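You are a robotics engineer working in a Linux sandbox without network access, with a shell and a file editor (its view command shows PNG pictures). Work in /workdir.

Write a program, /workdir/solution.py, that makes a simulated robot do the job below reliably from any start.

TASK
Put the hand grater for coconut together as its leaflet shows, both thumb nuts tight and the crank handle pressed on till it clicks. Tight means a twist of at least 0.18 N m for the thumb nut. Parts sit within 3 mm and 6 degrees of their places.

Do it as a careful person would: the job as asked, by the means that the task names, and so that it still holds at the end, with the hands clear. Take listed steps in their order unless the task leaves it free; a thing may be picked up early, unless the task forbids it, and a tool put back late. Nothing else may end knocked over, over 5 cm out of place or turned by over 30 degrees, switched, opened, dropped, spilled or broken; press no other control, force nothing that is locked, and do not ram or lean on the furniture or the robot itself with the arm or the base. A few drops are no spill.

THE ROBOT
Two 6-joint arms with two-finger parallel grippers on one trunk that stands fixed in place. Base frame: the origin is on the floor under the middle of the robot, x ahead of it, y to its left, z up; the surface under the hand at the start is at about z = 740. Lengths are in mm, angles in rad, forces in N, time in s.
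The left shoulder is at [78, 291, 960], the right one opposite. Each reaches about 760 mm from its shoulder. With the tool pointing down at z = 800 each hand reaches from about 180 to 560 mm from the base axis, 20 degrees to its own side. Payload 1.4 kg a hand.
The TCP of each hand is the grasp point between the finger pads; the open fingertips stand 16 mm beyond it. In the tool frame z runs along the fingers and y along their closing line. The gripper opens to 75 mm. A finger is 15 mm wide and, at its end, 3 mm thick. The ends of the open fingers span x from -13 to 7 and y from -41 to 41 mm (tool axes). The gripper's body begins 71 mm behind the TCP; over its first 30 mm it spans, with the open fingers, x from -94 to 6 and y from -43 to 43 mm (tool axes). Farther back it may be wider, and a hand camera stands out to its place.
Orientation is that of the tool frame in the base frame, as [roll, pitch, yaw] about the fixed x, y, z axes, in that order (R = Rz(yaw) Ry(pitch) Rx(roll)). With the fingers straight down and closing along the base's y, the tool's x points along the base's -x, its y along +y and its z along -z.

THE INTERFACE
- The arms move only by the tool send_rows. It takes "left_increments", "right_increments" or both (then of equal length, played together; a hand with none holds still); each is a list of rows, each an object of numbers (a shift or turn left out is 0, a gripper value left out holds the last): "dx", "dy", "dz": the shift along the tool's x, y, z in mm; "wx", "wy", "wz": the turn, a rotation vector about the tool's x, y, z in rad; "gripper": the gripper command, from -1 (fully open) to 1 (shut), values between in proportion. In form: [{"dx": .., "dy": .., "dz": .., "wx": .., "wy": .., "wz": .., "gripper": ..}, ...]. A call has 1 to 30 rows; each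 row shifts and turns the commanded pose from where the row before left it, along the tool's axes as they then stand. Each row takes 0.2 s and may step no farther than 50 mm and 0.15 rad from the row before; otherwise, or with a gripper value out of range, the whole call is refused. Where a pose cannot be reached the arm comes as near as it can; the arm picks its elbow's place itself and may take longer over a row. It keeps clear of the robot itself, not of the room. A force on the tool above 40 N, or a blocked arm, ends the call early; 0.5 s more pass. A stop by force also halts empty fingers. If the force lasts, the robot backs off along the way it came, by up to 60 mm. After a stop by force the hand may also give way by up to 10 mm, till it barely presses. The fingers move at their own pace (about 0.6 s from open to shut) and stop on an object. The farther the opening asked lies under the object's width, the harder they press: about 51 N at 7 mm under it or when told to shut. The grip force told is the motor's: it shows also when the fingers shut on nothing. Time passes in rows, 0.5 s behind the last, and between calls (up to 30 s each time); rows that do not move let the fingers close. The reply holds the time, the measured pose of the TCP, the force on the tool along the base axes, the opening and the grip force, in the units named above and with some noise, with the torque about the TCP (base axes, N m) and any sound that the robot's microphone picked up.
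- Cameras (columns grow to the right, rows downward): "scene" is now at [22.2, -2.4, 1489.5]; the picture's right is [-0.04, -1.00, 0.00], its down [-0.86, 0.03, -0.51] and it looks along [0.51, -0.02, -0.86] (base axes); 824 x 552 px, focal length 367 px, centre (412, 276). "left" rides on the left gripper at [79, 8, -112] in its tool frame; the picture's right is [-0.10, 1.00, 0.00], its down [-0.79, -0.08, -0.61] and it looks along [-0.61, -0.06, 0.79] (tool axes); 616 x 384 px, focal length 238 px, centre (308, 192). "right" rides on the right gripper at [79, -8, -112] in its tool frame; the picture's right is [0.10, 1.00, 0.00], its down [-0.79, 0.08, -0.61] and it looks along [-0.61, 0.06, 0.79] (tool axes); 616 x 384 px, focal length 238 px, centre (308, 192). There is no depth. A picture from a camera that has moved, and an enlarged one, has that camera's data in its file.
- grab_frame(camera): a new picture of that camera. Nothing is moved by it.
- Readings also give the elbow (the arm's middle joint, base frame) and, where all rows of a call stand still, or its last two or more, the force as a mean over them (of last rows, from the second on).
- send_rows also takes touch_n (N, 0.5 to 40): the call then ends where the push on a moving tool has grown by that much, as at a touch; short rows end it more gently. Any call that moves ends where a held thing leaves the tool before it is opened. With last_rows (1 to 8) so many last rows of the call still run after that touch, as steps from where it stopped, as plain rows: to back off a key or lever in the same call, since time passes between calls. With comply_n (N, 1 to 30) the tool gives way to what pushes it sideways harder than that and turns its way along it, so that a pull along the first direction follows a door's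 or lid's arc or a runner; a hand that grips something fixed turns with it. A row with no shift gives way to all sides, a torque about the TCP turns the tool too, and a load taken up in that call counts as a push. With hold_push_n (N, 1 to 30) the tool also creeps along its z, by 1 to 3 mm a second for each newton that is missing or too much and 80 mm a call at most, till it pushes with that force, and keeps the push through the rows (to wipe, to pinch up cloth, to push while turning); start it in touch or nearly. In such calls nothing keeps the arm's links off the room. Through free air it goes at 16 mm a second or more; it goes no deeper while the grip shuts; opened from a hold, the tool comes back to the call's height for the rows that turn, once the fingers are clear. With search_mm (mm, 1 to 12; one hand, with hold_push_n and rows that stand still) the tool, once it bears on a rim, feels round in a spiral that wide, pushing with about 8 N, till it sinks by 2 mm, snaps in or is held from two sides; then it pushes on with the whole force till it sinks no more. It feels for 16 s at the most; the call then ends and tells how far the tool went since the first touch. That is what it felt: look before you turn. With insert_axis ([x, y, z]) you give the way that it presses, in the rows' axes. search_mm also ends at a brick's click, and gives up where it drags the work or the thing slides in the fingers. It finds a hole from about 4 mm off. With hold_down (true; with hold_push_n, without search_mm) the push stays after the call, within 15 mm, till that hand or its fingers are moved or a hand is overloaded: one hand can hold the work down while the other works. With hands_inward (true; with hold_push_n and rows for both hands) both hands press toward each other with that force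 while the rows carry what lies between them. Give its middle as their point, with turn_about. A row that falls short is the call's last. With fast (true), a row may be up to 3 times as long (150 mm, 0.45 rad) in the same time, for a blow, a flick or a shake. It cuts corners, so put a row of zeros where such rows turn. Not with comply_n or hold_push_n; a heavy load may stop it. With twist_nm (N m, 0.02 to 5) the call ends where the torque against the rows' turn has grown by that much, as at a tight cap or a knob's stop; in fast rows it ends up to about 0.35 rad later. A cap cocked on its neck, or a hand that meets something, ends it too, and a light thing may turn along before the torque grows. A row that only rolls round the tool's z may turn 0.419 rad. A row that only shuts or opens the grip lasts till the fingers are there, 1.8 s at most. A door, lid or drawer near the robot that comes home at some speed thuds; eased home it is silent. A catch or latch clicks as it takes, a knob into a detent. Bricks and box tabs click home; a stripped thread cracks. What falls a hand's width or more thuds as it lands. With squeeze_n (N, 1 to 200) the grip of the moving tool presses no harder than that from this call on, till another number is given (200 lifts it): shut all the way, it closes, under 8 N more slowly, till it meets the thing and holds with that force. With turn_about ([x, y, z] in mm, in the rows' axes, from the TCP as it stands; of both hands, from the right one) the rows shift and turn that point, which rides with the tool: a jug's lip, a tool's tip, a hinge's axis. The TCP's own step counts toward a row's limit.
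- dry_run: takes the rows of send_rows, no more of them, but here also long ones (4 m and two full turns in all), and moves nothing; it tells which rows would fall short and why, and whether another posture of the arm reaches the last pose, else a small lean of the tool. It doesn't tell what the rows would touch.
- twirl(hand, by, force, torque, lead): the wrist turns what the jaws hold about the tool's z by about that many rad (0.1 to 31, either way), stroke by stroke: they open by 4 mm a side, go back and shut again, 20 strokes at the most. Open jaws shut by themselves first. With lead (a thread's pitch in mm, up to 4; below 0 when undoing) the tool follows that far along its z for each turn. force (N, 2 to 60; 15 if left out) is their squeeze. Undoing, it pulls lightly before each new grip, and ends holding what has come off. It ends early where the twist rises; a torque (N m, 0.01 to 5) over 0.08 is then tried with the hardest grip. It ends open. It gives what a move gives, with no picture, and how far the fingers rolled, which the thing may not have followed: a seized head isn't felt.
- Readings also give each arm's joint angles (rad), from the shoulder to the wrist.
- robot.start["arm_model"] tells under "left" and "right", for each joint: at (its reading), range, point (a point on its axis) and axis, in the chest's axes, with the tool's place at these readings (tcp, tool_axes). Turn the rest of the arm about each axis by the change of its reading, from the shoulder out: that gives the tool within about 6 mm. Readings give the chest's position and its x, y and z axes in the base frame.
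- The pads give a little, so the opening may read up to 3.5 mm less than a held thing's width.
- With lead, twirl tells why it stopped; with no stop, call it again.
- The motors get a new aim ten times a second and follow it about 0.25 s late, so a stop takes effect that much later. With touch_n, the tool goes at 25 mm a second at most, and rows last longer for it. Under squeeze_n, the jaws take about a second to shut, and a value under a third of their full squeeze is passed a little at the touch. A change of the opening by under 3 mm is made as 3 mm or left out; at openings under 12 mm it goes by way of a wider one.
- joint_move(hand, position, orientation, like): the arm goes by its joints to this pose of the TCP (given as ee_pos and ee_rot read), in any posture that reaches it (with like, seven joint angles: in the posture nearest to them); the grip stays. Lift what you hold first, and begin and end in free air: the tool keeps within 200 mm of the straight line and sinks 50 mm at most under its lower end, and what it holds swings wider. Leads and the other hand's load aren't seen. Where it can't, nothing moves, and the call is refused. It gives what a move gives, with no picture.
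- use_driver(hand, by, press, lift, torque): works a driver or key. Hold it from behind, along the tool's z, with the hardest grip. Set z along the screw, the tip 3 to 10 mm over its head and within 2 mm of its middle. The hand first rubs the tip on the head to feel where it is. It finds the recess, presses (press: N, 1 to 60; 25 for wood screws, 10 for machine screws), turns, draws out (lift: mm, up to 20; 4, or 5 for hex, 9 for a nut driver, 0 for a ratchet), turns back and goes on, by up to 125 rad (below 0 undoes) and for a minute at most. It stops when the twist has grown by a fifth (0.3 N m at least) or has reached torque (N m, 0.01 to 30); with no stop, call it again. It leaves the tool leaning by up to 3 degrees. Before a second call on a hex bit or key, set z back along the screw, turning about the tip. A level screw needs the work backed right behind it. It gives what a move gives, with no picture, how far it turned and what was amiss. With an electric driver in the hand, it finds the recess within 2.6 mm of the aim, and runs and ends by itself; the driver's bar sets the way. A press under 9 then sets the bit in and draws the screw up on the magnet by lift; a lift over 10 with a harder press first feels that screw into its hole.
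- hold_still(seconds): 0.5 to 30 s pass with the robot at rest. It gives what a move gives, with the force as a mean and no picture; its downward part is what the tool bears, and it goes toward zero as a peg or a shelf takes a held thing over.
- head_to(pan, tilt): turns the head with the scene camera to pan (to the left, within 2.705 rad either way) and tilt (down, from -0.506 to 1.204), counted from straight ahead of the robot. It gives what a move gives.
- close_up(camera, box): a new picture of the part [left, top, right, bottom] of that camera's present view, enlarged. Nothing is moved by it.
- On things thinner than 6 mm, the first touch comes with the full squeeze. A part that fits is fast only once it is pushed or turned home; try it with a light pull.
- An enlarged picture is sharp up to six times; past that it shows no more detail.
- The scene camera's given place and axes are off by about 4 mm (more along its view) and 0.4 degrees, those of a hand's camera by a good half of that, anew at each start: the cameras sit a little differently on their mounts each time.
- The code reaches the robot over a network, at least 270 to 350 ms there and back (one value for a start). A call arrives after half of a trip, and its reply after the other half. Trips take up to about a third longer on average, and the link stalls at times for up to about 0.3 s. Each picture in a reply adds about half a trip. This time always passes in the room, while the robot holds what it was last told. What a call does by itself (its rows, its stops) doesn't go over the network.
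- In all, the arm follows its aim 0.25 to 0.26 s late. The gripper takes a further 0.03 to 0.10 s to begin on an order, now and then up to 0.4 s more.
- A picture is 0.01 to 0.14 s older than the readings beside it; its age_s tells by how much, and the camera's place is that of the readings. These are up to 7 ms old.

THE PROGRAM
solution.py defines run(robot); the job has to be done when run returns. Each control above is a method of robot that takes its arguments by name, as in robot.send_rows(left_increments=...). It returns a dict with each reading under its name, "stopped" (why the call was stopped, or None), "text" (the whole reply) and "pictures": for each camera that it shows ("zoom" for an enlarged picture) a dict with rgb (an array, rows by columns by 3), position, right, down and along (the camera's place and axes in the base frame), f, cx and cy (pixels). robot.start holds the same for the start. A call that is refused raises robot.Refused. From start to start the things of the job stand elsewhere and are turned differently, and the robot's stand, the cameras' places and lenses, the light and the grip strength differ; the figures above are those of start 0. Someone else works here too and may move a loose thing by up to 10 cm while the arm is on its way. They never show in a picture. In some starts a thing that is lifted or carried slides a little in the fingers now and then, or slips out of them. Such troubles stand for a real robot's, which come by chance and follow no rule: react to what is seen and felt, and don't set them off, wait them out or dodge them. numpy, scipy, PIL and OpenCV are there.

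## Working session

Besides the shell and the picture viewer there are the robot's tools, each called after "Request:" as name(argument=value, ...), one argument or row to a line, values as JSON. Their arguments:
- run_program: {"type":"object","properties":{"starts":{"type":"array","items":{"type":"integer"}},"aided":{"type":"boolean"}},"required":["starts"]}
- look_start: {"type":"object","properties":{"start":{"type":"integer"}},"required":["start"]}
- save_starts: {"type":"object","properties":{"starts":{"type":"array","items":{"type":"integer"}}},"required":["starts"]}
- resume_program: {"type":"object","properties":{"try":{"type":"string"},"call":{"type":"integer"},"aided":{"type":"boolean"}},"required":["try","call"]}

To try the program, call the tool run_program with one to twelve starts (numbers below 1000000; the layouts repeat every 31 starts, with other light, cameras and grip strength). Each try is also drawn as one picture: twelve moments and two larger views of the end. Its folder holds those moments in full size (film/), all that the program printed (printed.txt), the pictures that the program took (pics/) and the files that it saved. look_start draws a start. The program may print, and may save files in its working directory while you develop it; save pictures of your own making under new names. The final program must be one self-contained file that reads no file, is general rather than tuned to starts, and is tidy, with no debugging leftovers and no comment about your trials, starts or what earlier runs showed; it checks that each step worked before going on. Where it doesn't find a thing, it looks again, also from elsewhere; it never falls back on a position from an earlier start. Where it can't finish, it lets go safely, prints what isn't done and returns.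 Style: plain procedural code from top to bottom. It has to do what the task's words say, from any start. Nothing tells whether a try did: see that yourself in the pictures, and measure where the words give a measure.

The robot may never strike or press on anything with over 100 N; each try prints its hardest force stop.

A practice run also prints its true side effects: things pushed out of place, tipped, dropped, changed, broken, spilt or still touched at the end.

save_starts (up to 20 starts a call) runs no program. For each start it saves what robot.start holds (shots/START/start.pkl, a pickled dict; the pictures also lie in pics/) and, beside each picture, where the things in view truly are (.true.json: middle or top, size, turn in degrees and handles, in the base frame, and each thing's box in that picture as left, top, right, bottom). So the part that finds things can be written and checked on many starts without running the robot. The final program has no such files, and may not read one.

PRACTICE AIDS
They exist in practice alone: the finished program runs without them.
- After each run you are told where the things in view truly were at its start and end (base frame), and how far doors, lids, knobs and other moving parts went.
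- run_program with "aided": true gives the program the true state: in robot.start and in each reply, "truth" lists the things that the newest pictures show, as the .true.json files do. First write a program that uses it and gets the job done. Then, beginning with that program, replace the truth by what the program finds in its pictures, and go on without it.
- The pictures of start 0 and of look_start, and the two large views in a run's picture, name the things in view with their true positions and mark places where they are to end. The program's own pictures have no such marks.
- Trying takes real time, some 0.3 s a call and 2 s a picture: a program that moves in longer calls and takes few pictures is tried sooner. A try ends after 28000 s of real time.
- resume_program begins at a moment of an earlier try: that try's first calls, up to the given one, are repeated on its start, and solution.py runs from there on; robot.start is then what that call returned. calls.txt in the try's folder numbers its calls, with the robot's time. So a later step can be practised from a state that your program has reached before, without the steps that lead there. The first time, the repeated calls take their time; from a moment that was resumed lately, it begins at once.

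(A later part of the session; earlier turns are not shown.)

```bash
cd /workdir; cat src/m7_handle.py src/m9_run.py
```

```text
# ---------------------------------------------------------------- picking up and letting go

EMPTY = 1.  # shut fingers read less than this opening


def park(hand):
    """Draw a hand back to its own side."""
    side = 1 if hand == 'left' else -1
    goal = ARM_BASE[hand] @ chain([side * .9, -.1, 1.75, 1.4, 0, 0])
    if gap(tool(hand), goal)[0] > 60:
        travel(hand, goal)


def clear_of(name, T, width):
    """How far back from the tool pose T, at which they hold a part, the fingers are clear of it."""
    body = [(now.parts[name].shape, where(name))]
    return next((back for back in range(20, 60, 4) if hand_room(backed(T, back), max(width - 4, 0), body) > 8), 60)


def reach_for(hand, name, grip):
    """Bring the open fingers round a part; before they come near it, look and correct till they are in line."""
    def ahead(back):
        return backed(where(name) @ grip.T, back)

    mouth = clear_of(name, ahead(0), grip.width)
    park(other(hand))
    if hover(hand, ahead(max(AHEAD, mouth + 10)), grip.opening):
        must_see(hand, name)
    now.failed.append((hand, ahead(0)))
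    approach(hand, ahead(max(AHEAD, mouth + 10)), grip.opening)
    must_see(hand, name)
    for _ in range(4):
        ease_in_air(hand, ahead(mouth))
        must_see(hand, name)
        off = untwist(inv(tool(hand)) @ ahead(mouth))
        say('reach', mouth, off[:3], off[3:] / DEG)
        if abs(off[1]) < (grip.opening - grip.width) / 6 and norm(off[:3]) < 6:
            break
    ease(hand, ahead(0), step=12., shake=.6)


def pick(hand, name, grip):
    reach_for(hand, name, grip)
    T = twist(untwist(inv(tool(hand)) @ where(name) @ grip.T) * (1, 0, 1, 0, 1, 0)) @ inv(grip.T)
    set_grip(hand, 0, squeeze_n=200)
    if not max(grip.width - 4.5, EMPTY) < opening_of(hand) < grip.width + 3:
        raise Trouble(f'the fingers did not close well on the {name}')
    now.grip[hand], now.picked_at[hand], now.bare_sag[hand] = grip, tool(hand), Bag(**vars(now.sag[hand]))
    note(name, hand, T, grip_spread(T, 1.5, .035))
    under_platform = off_platform(apply(where(name), now.parts[name].shape.dots) + UP * 35).min() < 6
    now.way_back[hand] = shifted(tool(hand), (90, 0, 12) if under_platform else UP * 35)
    if under_platform:
        slide(hand, shifted(tool(hand), UP * 12), step=8.)
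    slide(hand, now.way_back[hand], step=15.)
    must_see(hand, name)
    now.failed.pop()


def let_go(hand, on):
    """Stop pushing, open the fingers and draw back; the part is then noted on the table or the frame."""
    name, T = held_by(hand), tool(hand)
    note(name, on, inv(where(on)) @ where(name), spread(1.5, .03))
    back = clear_of(name, T, now.grip[hand].width)
    now.way_back[hand] = backed(T, back if back > 34 and joint_room(hand, backed(T, back)) > .02 else 34)
    slide(hand, T)
    set_grip(hand, now.grip[hand].loose)
    now.sag[hand] = now.bare_sag[hand]
    slide(hand, now.way_back.pop(hand), step=10.)


def aim(hand, goal, shift=0):
    """The tool's pose that brings its part to the goal, which is told on the frame or the table."""
    return shifted(where(goal.on) @ goal.pose, shift) @ inv(relative(held_by(hand)))


def miss(name, goal):
    """Where a part is, in the axes of its goal's carrier: its shift from the goal and its turn."""
    T = inv(where(goal.on)) @ where(name)
    return T[:3, 3] - goal.pose[:3, 3], rotvec(T[:3, :3] @ goal.pose[:3, :3].T)


def put_down(hand, goal):
    """Set the held part down on the table."""
    name = held_by(hand)
    approach(hand, aim(hand, goal, goal.above))
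    look(hand, name)
    ease_in_air(hand, aim(hand, goal, UP * 8), step=12.)
    look(hand, name)
    ease(hand, aim(hand, goal), -UP * 2.5, step=6.)
    look(hand, name)
    let_go(hand, 'table')
    T = shifted(goal.pose, (where(name)[:3, 3] - goal.pose[:3, 3]) * (1, 1, 0))
    note(name, 'table', T, flat_spread(T, 60, .3))
    absorb(slope(lambda: inv(tool(hand)) @ where(name), [hand, name]), inv(spread(2.5, .04)), np.zeros(6))


def move(name, plan):
    """Take a part to another place on the table."""
    say('MOVE', name, plan.hand, round(plan.cost, 2), untwist(plan.grip.T), level(plan.goal.T))
    if held_by(plan.hand) != name:
        pick(plan.hand, name, plan.grip)
    put_down(plan.hand, plan.goal)
    must_see(plan.hand, name)


def move_aside(name, keep_clear):
    plan = set_down_plan(name, spots(name, keep_clear))
    if not plan:
        raise Trouble(f'there is no other place for the {name}')
    move(name, plan)


def cells_near(P, mm):
    return norm(CELL_MIDDLES[..., :2] - P[:2], axis=-1) < mm


def make_way(name, planner):
    """Where the planner finds nothing for a part: move another that is in the way, or else allow the hand nearer to the clutter."""
    for blocker in [n for n, part in now.parts.items() if part.on == 'table' and n not in (name, 'frame')]:
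        part, home = now.parts[blocker], where(blocker)
        part.pose = shifted(home, (2000, 0, 0))
        helps = planner()
        part.pose = home
        if helps:
            return move_aside(blocker, cells_near(home[:3, 3], 70) | cells_near(where(name)[:3, 3], 130))
    near = cells_near(where(name)[:3, 3], 130) | cells_near(where('frame')[:3, 3], 230)
    now.ground = np.where(near, cv2.erode(now.ground, np.ones((3, 3))), now.ground)


def move_for(name, goals):
    """A plan that sets a part down, or up, on its way to one of the goals; or None."""
    usual = OUTLINES[kind_of(name)][0]
    return relay(name, goals, usual) or lies_as(name) is not usual and (relay(name, goals) or turn_up(name))


def fetch(name, goals):
    """Have a part in hand for one of the goals. Where no grip suits both ends, set it down elsewhere first."""
    for _ in range(5):
        plan = choose(name, goals())
        if plan:
            say('PLAN', name, plan.hand, round(plan.cost, 2), untwist(plan.grip.T), untwist(plan.goal.pose))
            if held_by(plan.hand) != name:
                pick(plan.hand, name, plan.grip)
            return plan
        plan = move_for(name, goals())
        if plan:
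            move(name, plan)
        else:
            make_way(name, lambda: choose(name, goals()) or move_for(name, goals()))
    raise Trouble(f'no grip takes the {name} to its place')


# ---------------------------------------------------------------- putting a part into a fit

def toward(goal):
    return where(goal.on)[:3, :3] @ goal.way


def left_to_go(name, goal):
    return -miss(name, goal)[0] @ goal.way


def mouth_of(name, goal):
    """How far before its goal a part begins to come near what is there."""
    things = [(now.parts[n].shape, where(n)) for n in now.parts if n == 'frame' or now.parts[n].on == 'frame']
    T = where(goal.on) @ goal.pose
    return next((back for back in np.arange(goal.far, 0, -1.)
                 if room_for(now.parts[name].shape, shifted(T, -toward(goal) * back), things, 8.) < 6), 0)


def line_up(hand, goal, back, mm, deg):
    """Hold the part that far before its goal, and look and correct till it is in line."""
    name = held_by(hand)
    for tries in range(7):
        ease_in_air(hand, aim(hand, goal, -toward(goal) * back), step=15.)
        must_see(hand, name, goal.on)
        off, turned = miss(name, goal)
        say('line up', off, turned / DEG)
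        if max(norm(np.cross(off, goal.way)) / mm, norm(turned) / (deg * DEG)) < 1 + .15 * tries:
            break


def advance(hand, goal, back, push):
    """Ease the part on till it is that far before its goal, pushing so hard. Tells by how much it fell short."""
    name = held_by(hand)
    ease(hand, aim(hand, goal, -toward(goal) * back), toward(goal) * push, step=8.)
    doubt_more(name, grip_spread(relative(name), .3, .012))
    must_see(hand, name, goal.on)
    say('advance', back, push, miss(name, goal)[0], miss(name, goal)[1] / DEG)
    return left_to_go(name, goal) - back


def stir(hand, goal):
    """Press a part that has caught lightly on, and feel round for the way in. Friction makes the spiral narrower."""
    way = toward(goal)
    T = aim(hand, goal, way * (2 - left_to_go(held_by(hand), goal)))
    across = unit(np.cross(way, (1, 1, 1)))
    play(hand, [order_for(hand, shifted(T, rot(way * .66 * k) @ across * (3.5 + .18 * k)), way) for k in range(29)])


def work_in(hand, goal, back, pushes, near):
    """Bring the part that far before its goal, with these pushes in turn. Tells whether it got there."""
    for tries, push in enumerate(pushes):
        if tries == 1:
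            stir(hand, goal)
        short = advance(hand, goal, back, push)
        if short < -3.5 - 3 * bool(back) or norm(np.cross(miss(held_by(hand), goal)[0], goal.way)) > 6:
            return False
        if short < near:
            return True
    return False


def peek(hand, goal):
    """A wide part hides its place, so look at that from one side first."""
    places = [shifted(aim(hand, goal, goal.above) @ pose((0, side, 0)), UP * 20) for side in (130, -130)]
    for T in sorted(places, key=lambda T: gap(T, tool(hand))[0]):
        T = arm_errors(hand)[0] @ chain(within_reach(hand, T))
        if min(hand_room(T, 75, obstacles()), room_for(SHAPES['hopper'], T @ relative('hopper'), obstacles())) > 12:
            travel(hand, T)
            must_see(hand, 'hopper', 'frame')
            if fitted('frame'):
                return
    now.lost.add('frame')
    raise Trouble(f'the {hand} camera does not find the frame')


def put_in(hand, goal, mm, deg, pushes=(1.5, 3, 5, 8), near=1.2):
    """Carry the held part to a fit and put it in.

    Where it catches, draw it back and line it up anew, also a little nearer or farther: the camera judges that worst.
    """
    name = held_by(hand)
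    if name == 'hopper':
        peek(hand, goal)
    approach(hand, aim(hand, goal, goal.above))
    ease_in_air(hand, aim(hand, goal, goal.above))
    must_see(hand, name, goal.on)
    mouth = mouth_of(name, goal)
    sight = goal.pose[:3, 3] - (inv(where(goal.on)) @ camera(hand))[:3, 3]
    farther = unit(sight - goal.way * (sight @ goal.way))
    say('mouth', mouth)
    for aside in (0, 1.5, -1.5, 0, 3, -3):
        mark = Bag(**{**vars(goal), 'pose': shifted(goal.pose, farther * aside)})
        line_up(hand, mark, mouth, mm, deg)
        if (all(work_in(hand, mark, back, (0, 1, 2.5), 3) for back in np.arange(mouth - 11, 4, -25))
                and work_in(hand, mark, 0, pushes, near)):
            return
        slide(hand, shifted(tool(hand), toward(goal) * (left_to_go(name, goal) - mouth - 2)), step=10.)
    raise Trouble(f'the {name} does not go in')
# ---------------------------------------------------------------- after a trouble

def put_back(hand):
    """Lower what a hand holds, in whatever pose, to where it was picked up."""
    name = held_by(hand)
    approach(hand, shifted(now.picked_at[hand], UP * 35))
    ease(hand, shifted(now.picked_at[hand], UP * 2), step=6., shake=.5)
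    now.grip[hand] = Bag(width=opening_of(hand), loose=opening_of(hand) + 14)
    let_go(hand, 'table')
    now.lost.add(name)


def draw_back(hand):
    """Bring a hand out of wherever it is, and see whether and how it still holds its part."""
    name = held_by(hand)
    if name:
        call('hold_still', seconds=.8)
        doubt_more(name, grip_spread(relative(name), 3, .08))
        now.lost.discard(name)
        if opening_of(hand) < EMPTY:
            note(name, 'table', where(name), spread(1, .01))
            now.sag[hand] = now.bare_sag[hand]
            now.lost.add(name)
    if hand in now.way_back:
        if not held_by(hand):
            slide(hand, tool(hand))
            set_grip(hand, opening_of(hand) + 14)
        slide(hand, now.way_back.pop(hand), step=12.)
    if held_by(hand) and not look(hand, name):
        put_back(hand)


def find_frame(places):
    """Look for a frame that has been moved; what is on it has gone along."""
    riders = {name: now.parts.pop(name) for name in list(now.parts) if now.parts[name].on == 'frame'}
    before = now.parts.pop('frame')
    try:
        for hand, T in places:
            look_from(hand, T)
            look(hand)
            if spot(now.view, 'frame', OUTLINES['frame']):
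                for rider in riders.values():
                    rider.pose = HALF_TURNS[int(where('frame')[:3, 0] @ before.pose[:3, 0] < 0)] @ rider.pose
                return
    finally:
        now.parts = {'frame': before, **riders, **now.parts}
    raise Trouble('the frame cannot be found')


def find_again(name):
    """Look for a lost part from high up: first where it was, then all around."""
    near = where(name)[:3, 3]
    in_air = now.parts[name].on == 'table' and apply(where(name), now.parts[name].shape.corners)[:, 2].min() > TABLE + 6
    places = sorted(viewpoints(), key=lambda place: -seen_well(*place, near) + norm(place[1][:3, 3] - near) / 1000)
    for hand, T in places[:0 if in_air else 2 if now.parts[name].on == 'table' else 5]:
        look_from(hand, T)
        if look(hand, name):
            return
    if name == 'frame':
        return find_frame(places[:6])
    del now.parts[name]
    survey(near=near)


def recover(afresh):
    for hand in HANDS:
        draw_back(hand)
        if afresh and held_by(hand):
            now.failed.append((hand, now.picked_at[hand]))
            put_back(hand)
    while now.lost:
        find_again(now.lost.pop())
    survey()


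def persist(step, name):
    """Do a step; after a trouble, learn anew how things stand and try again, every third time with a new grip."""
    for tries in range(8):
        try:
            if tries:
                recover(tries % 3 == 0)
            return step(name)
        except (Trouble, ValueError) as why:
            print(f'{name}: {why}')
            say('TROUBLE', name, why, '' if isinstance(why, Trouble) else __import__('traceback').format_exc())
    raise Trouble(f'the {name} could not be fitted')


def finish():
    """Set down what is still held, and take the hands away."""
    for hand in HANDS:
        try:
            draw_back(hand)
            if held_by(hand):
                plan = set_down_plan(held_by(hand), spots(held_by(hand)))
                if plan:
                    put_down(hand, plan.goal)
            park(hand)
        except Trouble as why:
            print(why)


# ---------------------------------------------------------------- the job

def find_parts(_):
    first = [(hand, viewpoint(hand, *place)) for hand in HANDS for place in ((25, 0, 0), (30, 1, 95), (25, 1, -95), (-20, 1, 0))]
    map_table(survey(first))


STEPS = [('parts', find_parts),
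         ('pan', fit_pan),
         ('frame', bring_frame),
         ('block 1', lambda name: seat(name, block_goals)),
         ('block 2', lambda name: seat(name, block_goals)),
         ('frame', bring_frame),
         ('roller', fit_roller),
         ('hopper', lambda name: seat(name, hopper_goals, .5, 3.)),
         ('nut 1', fit_nut),
         ('nut 2', fit_nut),
         ('crank', fit_crank),
         ('pusher', lambda name: seat(name, pusher_goals))]


def run(robot):
    begin(robot)
    to_do = list(STEPS)
    try:
        while to_do:
            name, step = to_do[0]
            persist(step, name)
            say('DONE', name)
            to_do.pop(0)
    except Exception as why:
        print(why)
        say('GIVE UP', __import__('traceback').format_exc())
    finish()
    print('Not done: ' + ', '.join(name for name, _ in to_do) if to_do else 'The grater is put together.')
```

```bash
cd /workdir; cat src/m8_steps.py
```

```text
# ---------------------------------------------------------------- the catch pan

def pan_goals():
    """The gripper is too wide for the walls, so the pan is set down short, if need be with its far end raised."""
    goals = [goal_on('frame', S @ pose((0, -72, 22.5), (pitch * DEG, 0, 0)) @ pose((0, 72 - short, 0)) @ turn,
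                     S[:3, :3] @ (0, -45, 120), pitch / 25 + short / 100)
             for S in HALF_TURNS for turn in HALF_TURNS for short in (30, 36, 44, 53) for pitch in (0, 8, 15)]
    others = obstacles(['pan', 'frame'])
    return [goal for goal in goals if room_for(SHAPES['pan'], goal.T, others) > 3]


def nudge_plan(ends):
    """A hand and a pose, on the pan, in which shut fingers press on its floor while the pan has these poses."""
    things, best = obstacles(['pan']), None
    for y in (0, 15, -15, 30, -30):
        for tip in grips_at((0, y, 0), (1, 0, 0), 0, 0, tilts=range(-45, 46, 5), beyond=16, cost=abs(y) / 60):
            tip.T = shifted(tip.T, UP * (3 - apply(tip.T, gripper_shape(0).corners)[:, 2].min()))
            for hand in HANDS:
                cost = tip.cost + strain(hand, [S @ T for S in ends for T in (tip.T, backed(tip.T, 50))])
                if cost < (best.cost if best else np.inf):
                    cost += sum(crowding([shifted(S @ tip.T, UP * 8), backed(S @ tip.T, 50)], 0, things + [(SHAPES['pan'], S)])
                                for S in ends)
                    if cost < (best.cost if best else np.inf):
                        best = Bag(hand=hand, T=tip.T, cost=cost)
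    return best


def pan_home():
    return pose((0, 0, 18)) @ HALF_TURNS[int(relative('pan')[0, 0] < 0)]


def note_pan(shift, mm, ridge):
    """Note the pan anew, shifted on the frame: with one end on the ridge at that side (1 or -1), or flat (0)."""
    T = inv(where('frame')) @ shifted(where('pan'), shift)
    y = ridge * max(ridge * T[1, 3], 2.5) if ridge else np.clip(T[1, 3], -2, 2)
    tilt = 4.5 / (132 - min(abs(y), 60)) * ridge
    T = pose((T[0, 3], y, 18 + 65 * abs(tilt)), (tilt, 0, 0)) @ pose(w=(0, 0, np.arctan2(T[1, 0], T[0, 0])))
    note('pan', 'frame', T, spread((min(mm, 2.5), mm if ridge else 1.5, .2), (.003, .003, .025)))


def pan_ridge():
    """The side at which the pan is seen to lie on a ridge, or 0."""
    lean = relative('pan')[1, 2]
    return -np.sign(lean) * (abs(lean) > .55 * DEG)


def pan_within(mm):
    off, turned = miss('pan', goal_on('frame', pan_home(), UP))
    return norm(off[:2]) < mm and abs(off[2]) < 1.2 and abs(turned[2]) < 4 * DEG and not pan_ridge()


def nudge_pan(hand, tip, force=3.5):
    """Press on the pan's floor, draw the pan off the ridge and up to the other one, then to the middle."""
    def way_home():
        return where('frame')[:3, :3] @ (miss('pan', goal_on('frame', pan_home(), UP))[0] * (-1, -1, 0))

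    ease(hand, tip, -UP * force, step=5.)
    look(hand, 'pan', 'frame')
    turned, friction = tool(hand)[:3, :3].T, 2.
    for tries in range(12):
        way, ridge, before = way_home(), pan_ridge(), tool(hand)[:3, 3]
        say('pan', rel('pan'), 'friction', round(friction, 1), 'tip', (inv(where('pan')) @ tool(hand))[:3, 3])
        if norm(way) < 1 + .06 * tries and not ridge:
            break
        last = ridge and norm(way) < 22
        step = way - where('frame')[:3, 1] * ridge * 9 if last else way * min(1, 25 / norm(way), 1 - 8 * abs(ridge) / norm(way))
        ease(hand, axes(*turned, before + step), unit(step) * friction - UP * force, step=5.)
        moved = (tool(hand)[:3, 3] - before) * (1, 1, 0)
        note_pan(moved, 1 + .3 * norm(moved), 0 if last else ridge)
        look(hand, 'pan', 'frame')
        if not last:
            friction = np.clip(friction + np.clip(.25 * (step - way + way_home()) @ unit(step), -.6, .6), 0, 4)
    here = axes(*turned, tool(hand)[:3, 3])
    ease(hand, here, shake=.7)
    slide(hand, shifted(here, UP * 20), step=8.)
    note_pan(0, 1.5, pan_ridge())
    must_see(hand, 'pan', 'frame')


def centre_pan():
    """Look at the pan from close by and, unless it lies flat in the middle, bring it there."""
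    plan = nudge_plan([where('pan'), where('frame') @ pan_home()])
    if not plan:
        raise Trouble('no hand reaches into the pan')
    say('nudge', plan.hand, plan.cost, untwist(plan.T))

    def tip():
        return where('frame') @ axes(*pan_home()[:3, :3].T, relative('pan')[:3, 3]) @ plan.T

    park(other(plan.hand))
    approach(plan.hand, backed(tip(), 50), 0)
    must_see(plan.hand, 'pan', 'frame')
    ease_in_air(plan.hand, shifted(tip(), UP * 8), step=15.)
    must_see(plan.hand, 'pan', 'frame')
    say('pan before', rel('pan'))
    if not pan_within(1.7):
        nudge_pan(plan.hand, tip())
    say('pan after', rel('pan'))
    slide(plan.hand, backed(tip(), 50))
    now.pan_is_home = pan_within(2.2)
    if not now.pan_is_home:
        raise Trouble('the pan is not in the middle')


def lay_pan():
    plan = fetch('pan', pan_goals)
    put_in(plan.hand, plan.goal, 1.2, 1., near=2.5)
    let_go(plan.hand, 'frame')
    note_pan(0, 2.5, np.sign(relative('pan')[1, 3]))
    must_see(plan.hand, 'pan', 'frame')


# ---------------------------------------------------------------- blocks, roller, hopper and pusher

def seat(name, goals, deg=1., near=1.2):
    """Put a part in from above, let it go and see that it stays there. One that does not counts as loose again."""
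    if now.parts[name].on != 'frame':
        plan = fetch(name, goals)
        put_in(plan.hand, plan.goal, .8, deg, near=near)
        now.last_goal = plan.goal
        let_go(plan.hand, 'frame')
        must_see(plan.hand, name, 'frame')
    off, turned = miss(name, now.last_goal)
    say('seated', name, off, turned / DEG)
    if abs(off[2]) > near + 1 or norm(off) > 6:
        note(name, 'table', where(name), spread(1.5, .03))
        raise Trouble(f'the {name} is not down in its place')
    note(name, 'frame', inv(where('frame')) @ where(now.last_goal.on) @ now.last_goal.pose, spread(.7, .01))


def free_sides(kind):
    """The ends of the frame that still lack a block, or a nut, as half turns."""
    taken = [np.sign(relative(n)[0, 3]) for n, part in now.parts.items() if kind_of(n) == kind and part.on == 'frame']
    return [S for S in HALF_TURNS if np.sign(S[0, 0]) not in taken]


def block_goals():
    return [goal_on('frame', S @ pose((60, 0, 82)) @ turn, UP * 68) for S in free_sides('block') for turn in HALF_TURNS]


def roller_goals():
    """The long end goes to a side at which the crank can be pressed on."""
    goals = []
    for S in HALF_TURNS:
        cost = min(crank_cost(S), 20)
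        goals += [goal_on('frame', S @ pose((0, 0, 100)) @ turn, UP * 62, cost) for turn in spins((1, 0, 0), 15)]
    return [goal for goal in goals if goal.cost < min(g.cost for g in goals) + 1.1]


def hopper_goals():
    return [goal_on('frame', S @ pose((0, 0, 128)), UP * 40) for S in HALF_TURNS]


def pusher_goals():
    return [goal_on('hopper', S @ pose((0, 0, 5.5)), UP * 64) for S in HALF_TURNS]


# ---------------------------------------------------------------- the thumb nuts

NUT_LOOSE, NUT_TIGHT, PITCH = 137., 130.4, 1.


def nut_goals():
    return [goal_on('frame', S @ pose((60, 55, NUT_LOOSE)) @ turn, UP * 30) for S in free_sides('nut') for turn in spins(UP, 15)]


def stroke_plan(name):
    """The hand, the grip and the arc of angles with which a nut on its stud is turned fastest, or None."""
    best, angles, things = None, np.arange(0, 720, 5), obstacles([name])
    turns = where('frame') @ pose((*relative(name)[:2, 3], NUT_TIGHT)) @ np.array(spins(UP, 5))
    for tilt in range(-70, 31, 10):
        grip = grips_at((0, 0, 22.5), (0, 1, 0), 26.8, 42, tilts=[tilt], beyond=7)[0]
        T, clear = turns @ grip.T, {}
        for hand in HANDS:
            good = strain(hand, [T, shifted(T, UP * 8), backed(T, 25)]) < .95
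            if best and good.sum() * 5 <= best.worth:
                continue
            for k in np.flatnonzero(good):
                if k not in clear:
                    clear[k] = hand_room(T[k], grip.opening, things) > 3
                good[k] = clear[k]
            run = 0
            for angle, fine in zip(angles, np.tile(good, 2)):
                run = run + 5 if fine else 0
                worth = min(run - 5, 150) * (1 - abs(tilt) / 250)
                if worth > (best.worth if best else 15):
                    best = Bag(hand=hand, grip=grip, first=angle, last=angle - min(run - 5, 150), worth=worth)
    return best


def tighten(name):
    """Turn a nut down its stud stroke by stroke, till it is seen to be seated and withstands a firm twist."""
    place = relative(name)[:3, 3]
    place = np.array([60 * np.sign(place[0]), 55 * np.sign(place[0]), np.clip(place[2], NUT_TIGHT, NUT_LOOSE)])
    note(name, 'frame', pose(place), spread((.5, .5, 1.5), .005))
    plan = stroke_plan(name)
    if not plan:
        make_way(name, lambda: stroke_plan(name))
        raise Trouble(f'no hand can turn the {name}')
    say('STROKES', plan.hand, plan.first, plan.last, untwist(plan.grip.T))
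    hand = plan.hand

    def at(angle):
        return where('frame') @ pose(relative(name)[:3, 3], UP * angle * DEG) @ plan.grip.T

    def arc(start, end, step, push=None):
        count = int(abs(end - start) / step) + 2
        return [now.order[hand]] + [order_for(hand, at(angle), push) for angle in np.linspace(start, end, count)[1:29]]

    park(other(hand))
    approach(hand, backed(at(plan.first), 25), plan.grip.opening)
    must_see(hand, name, 'frame')
    turned, unseen, resisted, stuck = 0., np.inf, False, 0
    while turned < 12 * 360 and stuck < 5:
        if unseen > 280 or resisted:
            ease_in_air(hand, at(plan.first), step=12.)
            doubt_more('frame', flat_spread(where('frame'), 1.5, .015))
            must_see(hand, name, 'frame')
            unseen = 0
        final = resisted and relative(name)[2, 3] < NUT_TIGHT + 3
        if final:
            resisted = play(hand, arc(plan.first, max(plan.last, plan.first - 55), 2.), 0, 'torque', twist_nm=.4, squeeze_n=35)
        else:
            stroke = arc(plan.first, plan.last, 8., -UP * 1.5 * (relative(name)[2, 3] > NUT_LOOSE - 1.5))
            resisted = play(hand, stroke, 0, 'torque', twist_nm=.25, squeeze_n=20)
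        if abs(opening_of(hand) - plan.grip.width) > 4:
            raise Trouble(f'the fingers did not close well on the {name}')
        R = where('frame')[:3, :3].T @ tool(hand)[:3, :3] @ plan.grip.T[:3, :3].T
        by = (plan.first - np.arctan2(R[1, 0], R[0, 0]) / DEG + 30) % 360 - 30
        if resisted: say('stroke', round(turned), round(by), final, resisted, rel(name)[2], now.reply[hand + '_torque'])
        if final and resisted:
            set_grip(hand, plan.grip.opening)
            return slide(hand, backed(tool(hand), 25), step=10.)
        turned, unseen, stuck = turned + by, unseen + by, stuck + 1 if by < 10 else 0
        now.parts[name].pose[2, 3] -= min(PITCH * by / 360, relative(name)[2, 3] - NUT_TIGHT)
        doubt_more(name, spread((0, 0, by / 150), 0))
        play(hand, arc(plan.first - by, plan.first, 8.), plan.grip.opening)
    raise Trouble(f'the {name} does not get tight')


def fit_nut(name):
    if now.parts[name].on != 'frame':
        plan = fetch(name, nut_goals)
        put_in(plan.hand, plan.goal, .8, 1.5, pushes=(1, 2, 3), near=2.5)
        let_go(plan.hand, 'frame')
    tighten(name)


# ---------------------------------------------------------------- the crank

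CRANK_LOOSE, CRANK_HOME = 88., 86.5


def crank_side():
    return HALF_TURNS[int(relative('roller')[0, 0] < 0)]


def crank_zone(S):
    return footprint(Bag(corners=box(70, 175, -75, 75, 0, 1).corners), where('frame') @ S)


def pusher_in_way(S):
    return (crank_zone(S) & footprint(SHAPES['pusher'], where('pusher'))).any()


def crank_goals(S=None):
    """The crank slides freely up to here; S is the half turn that leads to the roller's long end."""
    S = crank_side() if S is None else S
    goals = [goal_on('frame', S @ pose((CRANK_LOOSE, 0, 100)) @ turn, S[:3, :3] @ (40, 0, 0), (1 - turn[2, 2]) / 3, push=25.)
             for turn in spins((1, 0, 0), 15)]
    return [goal for goal in goals if min(room_for(SHAPES['crank'], shifted(goal.T, goal.above * k), []) for k in (0, 1)) > 4]


def crank_cost(S):
    """What it will cost to press the crank on at that end of the frame."""
    goals, grips = crank_goals(S), [grip for grip in GRIPS['crank'] if over_table(resting('crank', lies_as('crank')), grip)]
    things = [(SHAPES[kind], where('frame') @ pose(p)) for kind, p in (
        ('frame', (0, 0, 0)), ('hopper', (0, 0, 128)), ('nut', (60, 55, NUT_TIGHT)), ('nut', (-60, -55, NUT_TIGHT)))]
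    costs = put_costs(grips, goals, HANDS).min(0)
    for k, g in zip(*np.unravel_index(np.argsort(costs, axis=None)[:40], costs.shape)):
        cost = costs[k, g] + crowding(put_poses(goals[k], grips[g]), grips[g].loose, things)
        if cost < np.inf:
            return cost + (0 if choose('crank', goals) else 1) + pusher_in_way(S)
    return np.inf


def press_home(hand, goal):
    """Press the held crank on in short pushes, each firmer than the last, till it clicks."""
    now.heard = ''
    for force in (22, 23.5, 25, 27, 29):
        rest, firm, peak = [order_for(hand, aim(hand, goal), toward(goal) * f) for f in (2, 16, force)]
        rise = paced([now.order[hand], firm], 20.) + [firm] + paced([firm, peak], 20.) + [peak] * 2
        play(hand, rise + paced([peak, rest], 30.), ends_by='blocked')
        say('pressed', force, now.heard)
        if 'snap' in now.heard or 'click' in now.heard:
            return
        doubt_more('frame', flat_spread(where('frame'), 3, .01))
        doubt_more('crank', grip_spread(relative('crank'), 1, .02))
        must_see(hand, 'crank', 'frame')
    raise Trouble('the crank does not click')


def fit_crank(_):
    if pusher_in_way(crank_side()):
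        move_aside('pusher', crank_zone(crank_side()))
    plan = fetch('crank', crank_goals)
    put_in(plan.hand, plan.goal, 1., 1., pushes=(3, 6), near=2.5)
    press_home(plan.hand, plan.goal)
    doubt_more('frame', flat_spread(where('frame'), 2, .01))
    look(plan.hand, 'crank', 'frame')
    now.heard = ''
    let_go(plan.hand, 'frame')
    note('crank', 'frame', crank_side() @ pose((CRANK_HOME, 0, 100)), spread(1.5, (.2, .02, .02)))
    if 'thud' in now.heard:
        must_see(plan.hand, 'crank')
```

```bash
cd /workdir; cat src/m8a_tow.py src/m6a_find.py
```

```text
# ---------------------------------------------------------------- drawing the frame nearer
#
# The thumb nuts are hard to fit with the arm stretched, so a frame that stands far off is slid into easy reach.

EASY_REACH, LIFT = 475., 8.


def farthest_stud(shift):
    studs = apply(where('frame'), [(60, 55, 0), (-60, -55, 0)]) + shift
    return np.min([norm((studs - ARM_BASE[hand][:3, 3])[:, :2], axis=1) for hand in HANDS], 0).max()


def corridor(shift):
    """The cells that the frame comes near when it is slid by that much."""
    corners = apply(where('frame'), SHAPES['frame'].solids[0].corners)
    return footprint(Bag(corners=np.r_[corners, corners + shift]), np.eye(4), 2)


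def tow_grip(shift, skip):
    """The best hand and grip to slide the frame by that much, or None. The named parts will be out of the way."""
    take = where('frame') @ np.array([grip.T for grip in GRIPS['frame']])
    load = [name for name, part in now.parts.items() if part.on == 'frame']
    pull, best = unit(shift) * (10 + 2 * len(load)) + UP * LIFT, None
    things, others = obstacles(skip), obstacles([*skip, *load, 'frame'])
    for hand in HANDS:
        bent = np.abs([wind_up(inv(ARM_BASE[hand]) @ shifted(take, shift * s), pull) for s in (0, 1)]).max((0, 2))
        costs = (take_costs(hand, take) + strain(hand, [take, shifted(take, shift)], pull) + strain(hand, pick_poses(shifted(take, shift)))
                 + np.where(bent < .4, (bent / .2) ** 2, np.inf)
                 + (np.cross(take[:, :3, 3] - where('frame')[:3, 3], unit(shift))[:, 2] / 60) ** 2)
        for k in np.argsort(costs)[:8]:
            if costs[k] < (best.cost if best else np.inf):
                grip = GRIPS['frame'][k]
                cost = costs[k] + crowding(pick_poses(take[k])[:3], grip.opening, things)
                cost += crowding([shifted(take[k], shift * s + UP * dz) for s in (.3, .6, 1) for dz in (0, -12)], grip.opening, others)
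                if cost < (best.cost if best else np.inf):
                    best = Bag(hand=hand, grip=grip, cost=cost, shift=shift, force=pull @ unit(shift))
    return best


def easy_to_take(name, things, limit):
    """Whether some grip takes a loose part from among these things for less than that cost."""
    grips = GRIPS[kind_of(name)]
    take = where(name) @ np.array([grip.T for grip in grips])
    costs = np.min([take_costs(hand, take) for hand in HANDS], 0)
    return any(costs[g] + crowding(pick_poses(take[g])[:3], grips[g].opening, things) < limit for g in np.argsort(costs)[:40])


def hemmed_in(name, built, limits):
    """Whether the frame, with the things to be built on it, makes it cost more than a limit to take a loose part."""
    others = obstacles([n for n, part in now.parts.items() if 'frame' in (n, part.on)])
    return gap(where(name), where('frame'))[0] < 280 and any(
        not easy_to_take(name, obstacles() + built, limit) and easy_to_take(name, others, limit - .7) for limit in limits)


def after_tow(shift, loose):
    """With the frame slid by that much: whether the crank can be pressed on, and which of the loose parts are hemmed in."""
    frame = now.parts['frame']
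    home, frame.pose = frame.pose, shifted(frame.pose, shift)
    fits = any(crank_cost(S) < np.inf for S in HALF_TURNS)
    hemmed = [name for name in loose if fits and hemmed_in(name, [], (4, 20))]
    frame.pose = home
    return fits, hemmed


def tow_plan(gone):
    """Where to slide the frame, how, and which parts are in its way; or None if it is best left where it is.

    The parts named as gone can be fitted first, so it costs nothing if they are in the way.
    """
    def stretch(shift):
        return max(farthest_stud(shift) - EASY_REACH, 0) / 20

    loose = {name: footprint(part.shape, where(name)) for name, part in now.parts.items() if part.on == 'table' and name != 'frame'}
    free, here, choices = now.table & (now.ground <= TABLE), corridor(0), []
    for x, y in product(range(-240, 1, 15), range(-210, 211, 15)):
        shift = np.array([x, y, 0.])
        cost = 1 + stretch(shift) + norm(shift) / 150
        if cost < stretch(0) and free[corridor(shift) & ~here].all():
            way = corridor(shift) & ~here
            blockers = [name for name, cells in loose.items() if (cells & way).any()]
            choices.append((cost + .7 * len(set(blockers) - set(gone)), shift, blockers))
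    choices, tries = sorted((choice for choice in choices if choice[0] < stretch(0)), key=lambda choice: choice[0]), 0
    while choices and tries < 60:
        (_, shift, blockers), tries = choices.pop(0), tries + 1
        plan = tow_grip(shift, blockers)
        fits, hemmed = after_tow(shift, [name for name in loose if name not in blockers]) if plan else (False, [])
        if fits:
            plan.blockers = {name: corridor(shift) | cells_near(where('frame')[:3, 3] + shift, 180 * (name in hemmed))
                             for name in blockers + hemmed}
            stuck = {name for name, keep_clear in plan.blockers.items()
                     if name not in gone and not set_down_plan(name, spots(name, keep_clear))}
            if not stuck:
                return plan
            choices = [choice for choice in choices if not stuck & set(choice[2]) or norm(choice[1] - shift) > 50]
    return None


def tow(hand, grip, shift, force):
    """Pinch a wall and pull, as hard as it takes and a little upward, till the frame has come that far."""
    reach_for(hand, 'frame', grip)
    now.failed.pop()
    set_grip(hand, 0, squeeze_n=200)
    if abs(opening_of(hand) - grip.width) > 4:
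        raise Trouble('the fingers did not close well on the frame')
    start, frame, most = tool(hand), now.parts['frame'], force + 7
    home, force = frame.pose, force - 6
    for _ in range(24):
        come = (tool(hand)[:3, 3] - start[:3, 3]) * (1, 1, 0)
        if (shift - come) @ unit(shift) < 8:
            break
        step = unit(shift - come) * min(20, norm(shift - come))
        pull = unit(step) * force + UP * LIFT
        blocked = play(hand, straight(hand, order_for(hand, shifted(start, come + step), pull), 12.), ends_by='blocked')
        moved = (tool(hand)[:3, 3] - start[:3, 3]) * (1, 1, 0) - come
        say('tow', come + moved, force, err(hand, shifted(start, come + moved)), truth_of('grater frame'))
        force += np.clip(.12 * (step - moved) @ unit(step), -2, 2)
        frame.pose = shifted(home, come + moved)
        now.way_back[hand] = backed(shifted(start, come + moved), AHEAD)
        doubt_more('frame', flat_spread(where('frame'), 2, .02))
        if blocked or force > most:
            break
    slide(hand, axes(*start[:3, :3].T, tool(hand)[:3, 3]), step=15.)
    set_grip(hand, grip.opening)
    slide(hand, now.way_back.pop(hand), step=12.)
    must_see(hand, 'frame')


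def draw_near(gone=()):
    """Slide the frame nearer, a few times at most, if that is worth it and none of the parts named as gone is in the way."""
    while now.towing < 4 and (plan := tow_plan(gone)) and not plan.blockers.keys() & gone:
        say('TOW', plan.hand, plan.shift, list(plan.blockers), untwist(plan.grip.T), round(plan.cost, 1), farthest_stud(0), farthest_stud(plan.shift))
        now.towing += .3 if plan.blockers else 1
        if plan.blockers:
            move_aside(*next(iter(plan.blockers.items())))
        else:
            now.pan_is_home = False
            tow(plan.hand, plan.grip, plan.shift, plan.force)


# ---------------------------------------------------------------- the steps that need the frame near

def fit_pan(name):
    if now.parts[name].on != 'frame':
        if now.parts[name].on == 'table' and not nudge_plan([where('frame') @ pose((0, 0, 18))]):
            draw_near()
        lay_pan()
    if not nudge_plan([where(name), where('frame') @ pan_home()]):
        draw_near()
    centre_pan()


def bring_frame(_):
    """Blocks that are in the way are fitted first if the hands reach both slots. Sliding shakes the pan about."""
    blocks = [name for name in ('block 1', 'block 2') if now.parts[name].on == 'table']
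    reached = blocks and put_costs(GRIPS['block'], block_goals(), HANDS).min((0, 2)).reshape(-1, 2).min(1).max() < 2.5
    draw_near(blocks if reached else ())
    if not now.pan_is_home:
        note_pan(0, 2.5, 0)
        centre_pan()


def fit_roller(name):
    """Parts that the grater would hem in are moved off while they can still be taken."""
    built = [(SHAPES['roller'], where('frame') @ S @ pose((0, 0, 100))) for S in HALF_TURNS]
    for loose in NAMES[NAMES.index(name) + 1:]:
        if now.parts[name].on == 'table' and hemmed_in(loose, built, (2.2, 4, 20)):
            plan = set_down_plan(loose, spots(loose, cells_near(where('frame')[:3, 3], 190)))
            if plan:
                move(loose, plan)
        if loose == 'hopper':
            built.append((SHAPES[loose], where('frame') @ pose((0, 0, 128))))
    seat(name, roller_goals)
# ---------------------------------------------------------------- finding parts in a picture

def outline(core, radius, step, turns, merit, rest=(0, 0, 0)):
    """How a part that lies in one way is searched for: a disc that shows its paint, the steps, and the merit of a find."""
    return Bag(core=np.array(core, float), radius=radius, step=step, turns=turns, merit=merit, rest=np.array(rest) * DEG)


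# For each kind, first the way in which it is laid out, then the ways in which it may lie after a slip.
OUTLINES = dict(
    frame=[outline((0, 0, 18), 60, 10., range(0, 180, 6), .6)],
    hopper=[outline((0, 0, 3), 54, 6., range(0, 180, 6), .54)],
    pan=[outline((0, 0, 20), 36, 6., range(0, 180, 6), .61)],
    roller=[outline((0, 0, 0), 14, 4., range(0, 360, 6), .5)],
    crank=[outline((12, 0, 0), 6, 2.5, range(0, 360, 8), .62, (turn, 0, 0)) for turn in (88, -88)],
    block=[outline((0, 0, 18), 9, 2.5, range(0, 180, 10), .54), outline((0, 0, 14), 7, 2.5, range(0, 360, 10), .55, (90, 0, 0)),
           outline((0, 0, 9), 7, 2.5, range(0, 360, 10), .55, (0, 90, 0)), outline((0, 0, 12), 8, 2.5, range(0, 180, 10), .62, (180, 0, 0))],
    nut=[outline((0, 0, 18), 6, 2.5, range(0, 360, step), merit, (0, turn, 0))
         for turn, step, merit in ((0, 360, .58), (69, 15, .58), (90, 15, .58), (180, 360, .63))],
    pusher=[outline((0, 0, 50), 20, 3.5, range(0, 180, 12), .59)]
    + [outline((0, 0, 26), 18, 3.5, range(0, 360, 10), .59, rest) for rest in ((83.6, 0, 0), (0, 81.8, 0))])
WOOD = PAINTS.index('wood')


def ring(radius, count=8):
    t = np.arange(count) * 2 * np.pi / count
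    return np.c_[np.cos(t), np.sin(t), np.zeros(count)] * radius


def resting(kind, sort):
    """The pose of a part that lies on the table in that way, with its core over the origin."""
    T = pose(w=sort.rest)
    return shifted(T, apply(T, sort.core) * (-1, -1, 0) + UP * (TABLE - apply(T, SHAPES[kind].corners)[:, 2].min()))


def masked(view, covers):
    """The pixels that these solids hide."""
    mask = np.zeros(view.rgb.shape[:2], np.uint8)
    for solids, T, _ in covers:
        for C in (apply(T, s.corners) for s in solids):
            if C[:, 2].min() > 1:
                cv2.fillConvexPoly(mask, cv2.convexHull(np.int32(project(view, C).clip(-9999, 9999))), 1)
    return mask > 0


def in_sight(view, unhidden, C):
    """Which of the points C (camera axes) show in a view, and their pixels."""
    u = project(view, C)
    return (C[..., 2] > 20) & (u > 0).all(-1) & (u < np.array(unhidden.shape[::-1]) - 1).all(-1) & pixels(unhidden[None], 0, u), u


def gripper_pixels(view):
    mask = masked(view, [view.gripper])
    mask[int(.7 * len(mask)):, int(.3 * mask.shape[1]):int(.74 * mask.shape[1])] = True
    return mask


def unhidden(view):
    """The pixels that show neither the gripper nor a known part."""
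    return ~morph(masked(view, covers_in(view)) | gripper_pixels(view), cv2.MORPH_DILATE, 3)


def sightings(view, kind, sort):
    """Poses on the table at which a wide view may show a part of that kind, with their scores, best first."""
    body, T = SHAPES[kind], resting(kind, sort)
    back, free, paint = inv(camera(view.hand)), unhidden(view), PAINTS.index(body.solids[0].paint)
    core, reach = apply(T, sort.core), norm(apply(T, body.corners)[:, :2], axis=1).max()
    places = np.stack(np.meshgrid(np.arange(60, 820, sort.step), np.arange(-820, 820, sort.step), [0]), -1).reshape(-1, 3)
    C = apply(back, places + core)
    places = places[in_sight(view, free, C)[0] & (norm(C, axis=1) < 620)]
    promise = np.ones(len(places))
    for points, layer, least in ((core + ring(sort.radius), paint, .7), (UP * TABLE + ring(reach + 12, 16), WOOD, .3)):
        shows, u = in_sight(view, free, apply(back, places[:, None] + points))
        share = np.sum(shows & pixels(view.paints, layer, u), 1) / np.maximum(shows.sum(1), .6 * len(points))
        places, promise = places[share >= least], (promise * share)[share >= least]
    busy = np.min([cv2.GaussianBlur(edges * free, (0, 0), 9) for edges in edge_maps(view)], 0)
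    promise *= pixels(busy[None], 0, project(view, apply(back, places + core))) if paint == WOOD else 1
    scale = min(1, 620 / (sort.step * view.f))
    small, found = shrunk(view, scale), []
    for _ in range(12 if paint == WOOD else 5):
        if not promise.any():
            break
        patch = norm(places - places[promise.argmax()], axis=1) < 40 + reach / 4
        P, promise = places[patch & (promise > 0)], promise * ~patch
        for angle in sort.turns:
            S = pose(w=UP * angle * DEG) @ T
            points = edge_points(small, body, back @ shifted(S, P.mean(0)), [], 2.)
            few = slice(None, None, 1 + len(points.u) // 70)
            if len(points.u) < 10:
                continue
            C = apply(back @ S, points.P[few]) + (P @ back[:3, :3].T)[:, None]
            shows, u = in_sight(view, free, C)
            n, side = points.n[few], np.round(np.arctan2(points.n[few, 1], points.n[few, 0]) * 8 / np.pi).astype(int) % 8
            inside, outside = [pixels(view.paints, points.paint[few], u + k * n / scale) for k in (-2, 2.5)]
            score = pixels(edge_maps(small), side, project(small, C)) * (.4 + .6 * inside)
            score *= 1 - .6 * (outside & points.rim[few] & (points.paint[few] != WOOD))
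            score = np.sum(score * shows, 1) / np.maximum(shows.sum(1), .8 * len(n))
            found += [Bag(T=shifted(S, P[k]), score=score[k], sort=sort) for k in np.argsort(-score)[:2]]
    best = []
    for one in sorted(found, key=lambda one: -one.score):
        if len(best) < 6 and all(gap(one.T, b.T) @ np.array([1, 50]) > 25 for b in best):
            best.append(one)
    return best


def share_in_sight(view, name):
    """How much of a part's edges would show in a view if its own solids alone hid them."""
    body, T = now.parts[name].shape, inv(camera(view.hand)) @ where(name)
    C = apply(T, body.dots)
    shows, u = in_sight(view, np.ones(view.rgb.shape[:2], bool), C)
    for solids, S, _ in covers_in(view, name):
        shows &= ~hidden(solids, apply(inv(S), C), inv(S)[:3, 3], 0)
    return shows.mean()


def merit_of(name, fit):
    """How surely a fit shows that part: by its edges, its paint within them, and other paint around them."""
    if not fit or not fit.good:
        return 0
    body, view, points = now.parts[name].shape, fit.view, fit.points
    paint = body.solids[0].paint
    paints = {s.paint for s in body.solids} | ({'steel'} if paint == 'black' else set())
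    within = masked(view, [(body.solids, fit.T, 0)])
    inner = morph(within, cv2.MORPH_ERODE, 3) & ~masked(view, [view.gripper])
    filled = view.paints[[PAINTS.index(p) for p in paints]].any(0)[inner].sum() / max(inner.sum(), 1)
    beside = (points.u + (3 + view.f / 200) * points.n)[points.rim]
    beside = beside[~pixels((within | masked(view, covers_in(view, name)))[None], 0, beside)]
    alike = pixels(view.paints, PAINTS.index(paint), beside) & ~pixels(view.paints, WOOD, beside)
    return fit.quality * filled * (1 - alike.sum() / max(len(beside), 1) * (.15 if paint in ('steel', 'red') else .8))


def try_sighting(view, name, T, sort):
    """Note a part as it was sighted, along that line of sight, and measure it in an enlarged view."""
    note(name, 'table', T, flat_spread(T, 60, 1.5 / len(sort.turns) if len(sort.turns) > 1 else .01))
    sight = unit(apply(inv(T), camera(view.hand)[:3, 3]) - sort.core)
    A = (np.eye(3) - np.outer(sight, sight)) @ np.c_[np.eye(3), np.cross(sort.core, np.eye(3))] / (.5 * sort.step)
    absorb(slope(lambda: inv(camera(view.hand)) @ where(name), [view.hand, name]), A.T @ A, np.zeros(6))
    fit = measure(view, name)
    return merit_of(name, fit) * (share_in_sight(view, name) > .8)


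def spot(wide, name, sorts):
    """Look for a part that is not noted yet: try its best sightings, the best also turned, and keep what fits best."""
    before, best = (now.x, now.P), None
    seen = [sightings(wide, kind_of(name), sort)[:4 if len(sorts) == 1 else 2] for sort in sorts]
    least = max([.33] + [.8 * one.score for one in sum(seen, [])])
    for one in [one for one in sum(seen, []) if one.score > least] + [None]:
        if one is None:
            if not best or len(best.sort.turns) == 1:
                break
            core = apply(best.part.pose, best.sort.core)
            one = Bag(T=shifted(pose(w=UP * best.sort.turns.stop / 2 * DEG) @ shifted(best.part.pose, -core), core), sort=best.sort)
        now.x, now.P = before[0].copy(), before[1].copy()
        merit = try_sighting(photo(wide.hand, apply(one.T, SHAPES[kind_of(name)].corners)), name, one.T, one.sort)
        part = now.parts.pop(name)
        say('sighting', name, round(merit, 2), level(one.T), one.sort.rest / DEG)
        if merit - one.sort.merit > (best.lead if best else 0):
            best = Bag(lead=merit - one.sort.merit, state=(now.x, now.P), part=part, sort=one.sort)
    now.x, now.P = best.state if best else before
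    if best:
        now.parts[name] = best.part
        now.unsure[name] = camera(wide.hand)[:3, 3]
    return bool(best)


def confirm(wide, name):
    """Look at a newly found part from a second place; it is forgotten if it is not there."""
    eye = camera(wide.hand)[:3, 3]
    if norm(eye - now.unsure[name]) > 60 and norm(eye - where(name)[:3, 3]) < 560 and share_in_sight(wide, name) > .85:
        view = photo(wide.hand, apply(where(name), now.parts[name].shape.corners))
        fit = measure(view, name, leeway(name))
        merit = merit_of(name, fit)
        say('confirm', name, round(merit, 2))
        del now.unsure[name]
        if merit < OUTLINES[kind_of(name)][0].merit - .1:
            del now.parts[name]


def missing():
    return sorted((name for name in NAMES if name not in now.parts), key=lambda name: list(OUTLINES).index(kind_of(name)))


def search(hand, tipped=False):
    """From where the hand is: tie its camera to the known parts, confirm the new ones and look for the missing ones."""
    look(hand)
    wide = now.view
    if not now.parts or any(fit and fit.good for name, fit in now.fits.items() if now.parts[name].on != hand):
        for name in list(now.unsure):
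            confirm(wide, name)
        in_vain = set()
        for name in missing():
            sorts = OUTLINES[kind_of(name)]
            if kind_of(name) not in in_vain and not spot(wide, name, sorts if tipped else sorts[:1]):
                in_vain.add(kind_of(name))
    return wide


def hull(points):
    """The cells within the hull of points that are given in cells, column first."""
    return cv2.fillConvexPoly(np.zeros(CELLS, np.uint8), cv2.convexHull(np.int32(np.round(points))), 1) > 0


def morph(cells, how, size):
    return cv2.morphologyEx(np.uint8(cells), how, np.ones((size, size))) > 0


def table_top(wooden, near):
    """The cells between the table's ends and behind its front edge, which the wooden cells near the parts show best."""
    angle = cv2.minAreaRect(np.float32(CELL_MIDDLES[wooden & near, :2]))[2] * DEG
    along, depth = sorted(np.moveaxis((CELL_MIDDLES @ rot(UP * angle))[..., :2], 2, 0), key=lambda side: -np.ptp(side[wooden]))
    depth = depth * np.sign(depth[wooden & near].mean())
    return (depth > depth[wooden & near].min() + 5) & (along > along[wooden].min() + 5) & (along < along[wooden].max() - 5)


def map_table(views):
    """From the views of the survey: which cells are bare table, and how high other things may stand on the rest."""
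    shown, bare = np.zeros(CELLS), np.zeros(CELLS)
    for view in views:
        steady = now.x[SLOT[view.hand]]
        back = inv(ARM_BASE[view.hand] @ twist(steady[12:18]) @ chain(view.joints + steady[:6]) @ mount(view.hand))
        parts = masked(view, [(part.shape.solids, back @ where(name), 0) for name, part in now.parts.items()])
        covered = morph(parts | gripper_pixels(view), cv2.MORPH_DILATE, 7)
        plain = view.paints[WOOD] & (norm(np.gradient(view.image[..., 0]), axis=0) < .065)
        C = apply(back, CELL_MIDDLES)
        shows, u = in_sight(view, ~covered, C)
        shows &= norm(C, axis=-1) < 750
        shown += shows
        bare += shows & pixels(morph(plain | covered, cv2.MORPH_ERODE, 5)[None], 0, u)
    under = np.any([footprint(part.shape, where(name), 1) for name, part in now.parts.items()], 0)
    clear = under | (bare >= np.maximum(1, .35 * shown))
    between = hull(np.argwhere(under)[:, ::-1])
    top = table_top(morph(clear, cv2.MORPH_OPEN, 6) | under, morph(between, cv2.MORPH_DILATE, 31))
    clutter = morph(morph(top & ~clear, cv2.MORPH_CLOSE, 3) & ~under, cv2.MORPH_OPEN, 3)
    now.ground = TABLE + clutter * np.clip(1.5 * CELL * cv2.distanceTransform(np.uint8(clutter), cv2.DIST_L2, 5), 80, 200)
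    beside = top & morph(between, cv2.MORPH_DILATE, 25) & morph(bare >= np.maximum(2, .7 * shown), cv2.MORPH_CLOSE, 3)
    now.table = (between | beside) & ~clutter


# ---------------------------------------------------------------- surveying the table

def viewpoint(hand, inward, out, roll):
    """A pose high over the table: turned inward and rolled by these angles, and near (0) or far (1)."""
    side = 1 if hand == 'right' else -1
    return ARM_BASE[hand] @ chain([side * inward * DEG, .1 + .28 * out, 1.55 - .28 * out, 1.44, 0, side * roll * DEG])


def viewpoints():
    return [(hand, viewpoint(hand, inward, out, roll)) for hand in HANDS
            for inward in (-25, 0, 25, 50) for out in (0, 1) for roll in (-95, 0, 95)]


def look_from(hand, T):
    park(other(hand))
    travel(hand, T, None if held_by(hand) else 0)


def seen_well(hand, T, P):
    """How well the hand's camera would see points with the tool at T, from 0 to 1."""
    lens, C = now.lens[hand], apply(inv(T @ mount(hand)), P)
    u = np.abs(project(lens, C) - lens.centre * (1, .72)) / lens.centre
    behind_hand = (project(lens, C)[..., 1] > lens.centre[1] * (.72 + 1.6 * u[..., 0])) & (u[..., 0] < .5)
    return ((C[..., 2] > 20) & (u < (.88, .6)).all(-1) & ~behind_hand) * np.clip((600 - norm(C, axis=-1)) / 200, 0, 1)


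def survey(first=(), near=None):
    """Look from the given places, then from those that show most of what is still wanted, till all parts are sure."""
    places, views, first, seen, hand = viewpoints(), [], list(first), np.zeros(CELLS), None
    while first or missing() or now.unsure:
        if len(views) > 24:
            raise Trouble(f"the {' and '.join(missing() + list(now.unsure))} cannot be found")
        if first:
            hand, T = first.pop(0)
        else:
            known = np.array([where(name)[:3, 3] for name in now.parts] if near is None else [near]).reshape(-1, 3)
            off = norm(CELL_MIDDLES[:, :, None, :2] - known[:, :2], axis=-1).min(-1, initial=600)
            wanted = (np.exp(-(off / 150) ** 2) + .01) * .3 ** seen * bool(missing())

            def gain(place):
                sure = sum(seen_well(*place, where(name)[:3, 3]) for name, eye in now.unsure.items()
                           if norm((place[1] @ mount(place[0]))[:3, 3] - eye) > 80)
                return (np.sum(wanted * seen_well(*place, CELL_MIDDLES)) / (wanted.sum() + 1e-9) + sure / 3) * (1 if place[0] == hand else .8)

            hand, T = places.pop(int(np.argmax([gain(place) for place in places])))
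        look_from(hand, T)
        views.append(search(hand, tipped=near is not None or len(views) > 14))
        seen += seen_well(hand, T, CELL_MIDDLES)
        say('view', hand, 'missing', missing(), 'unsure', list(now.unsure))
    return views
```

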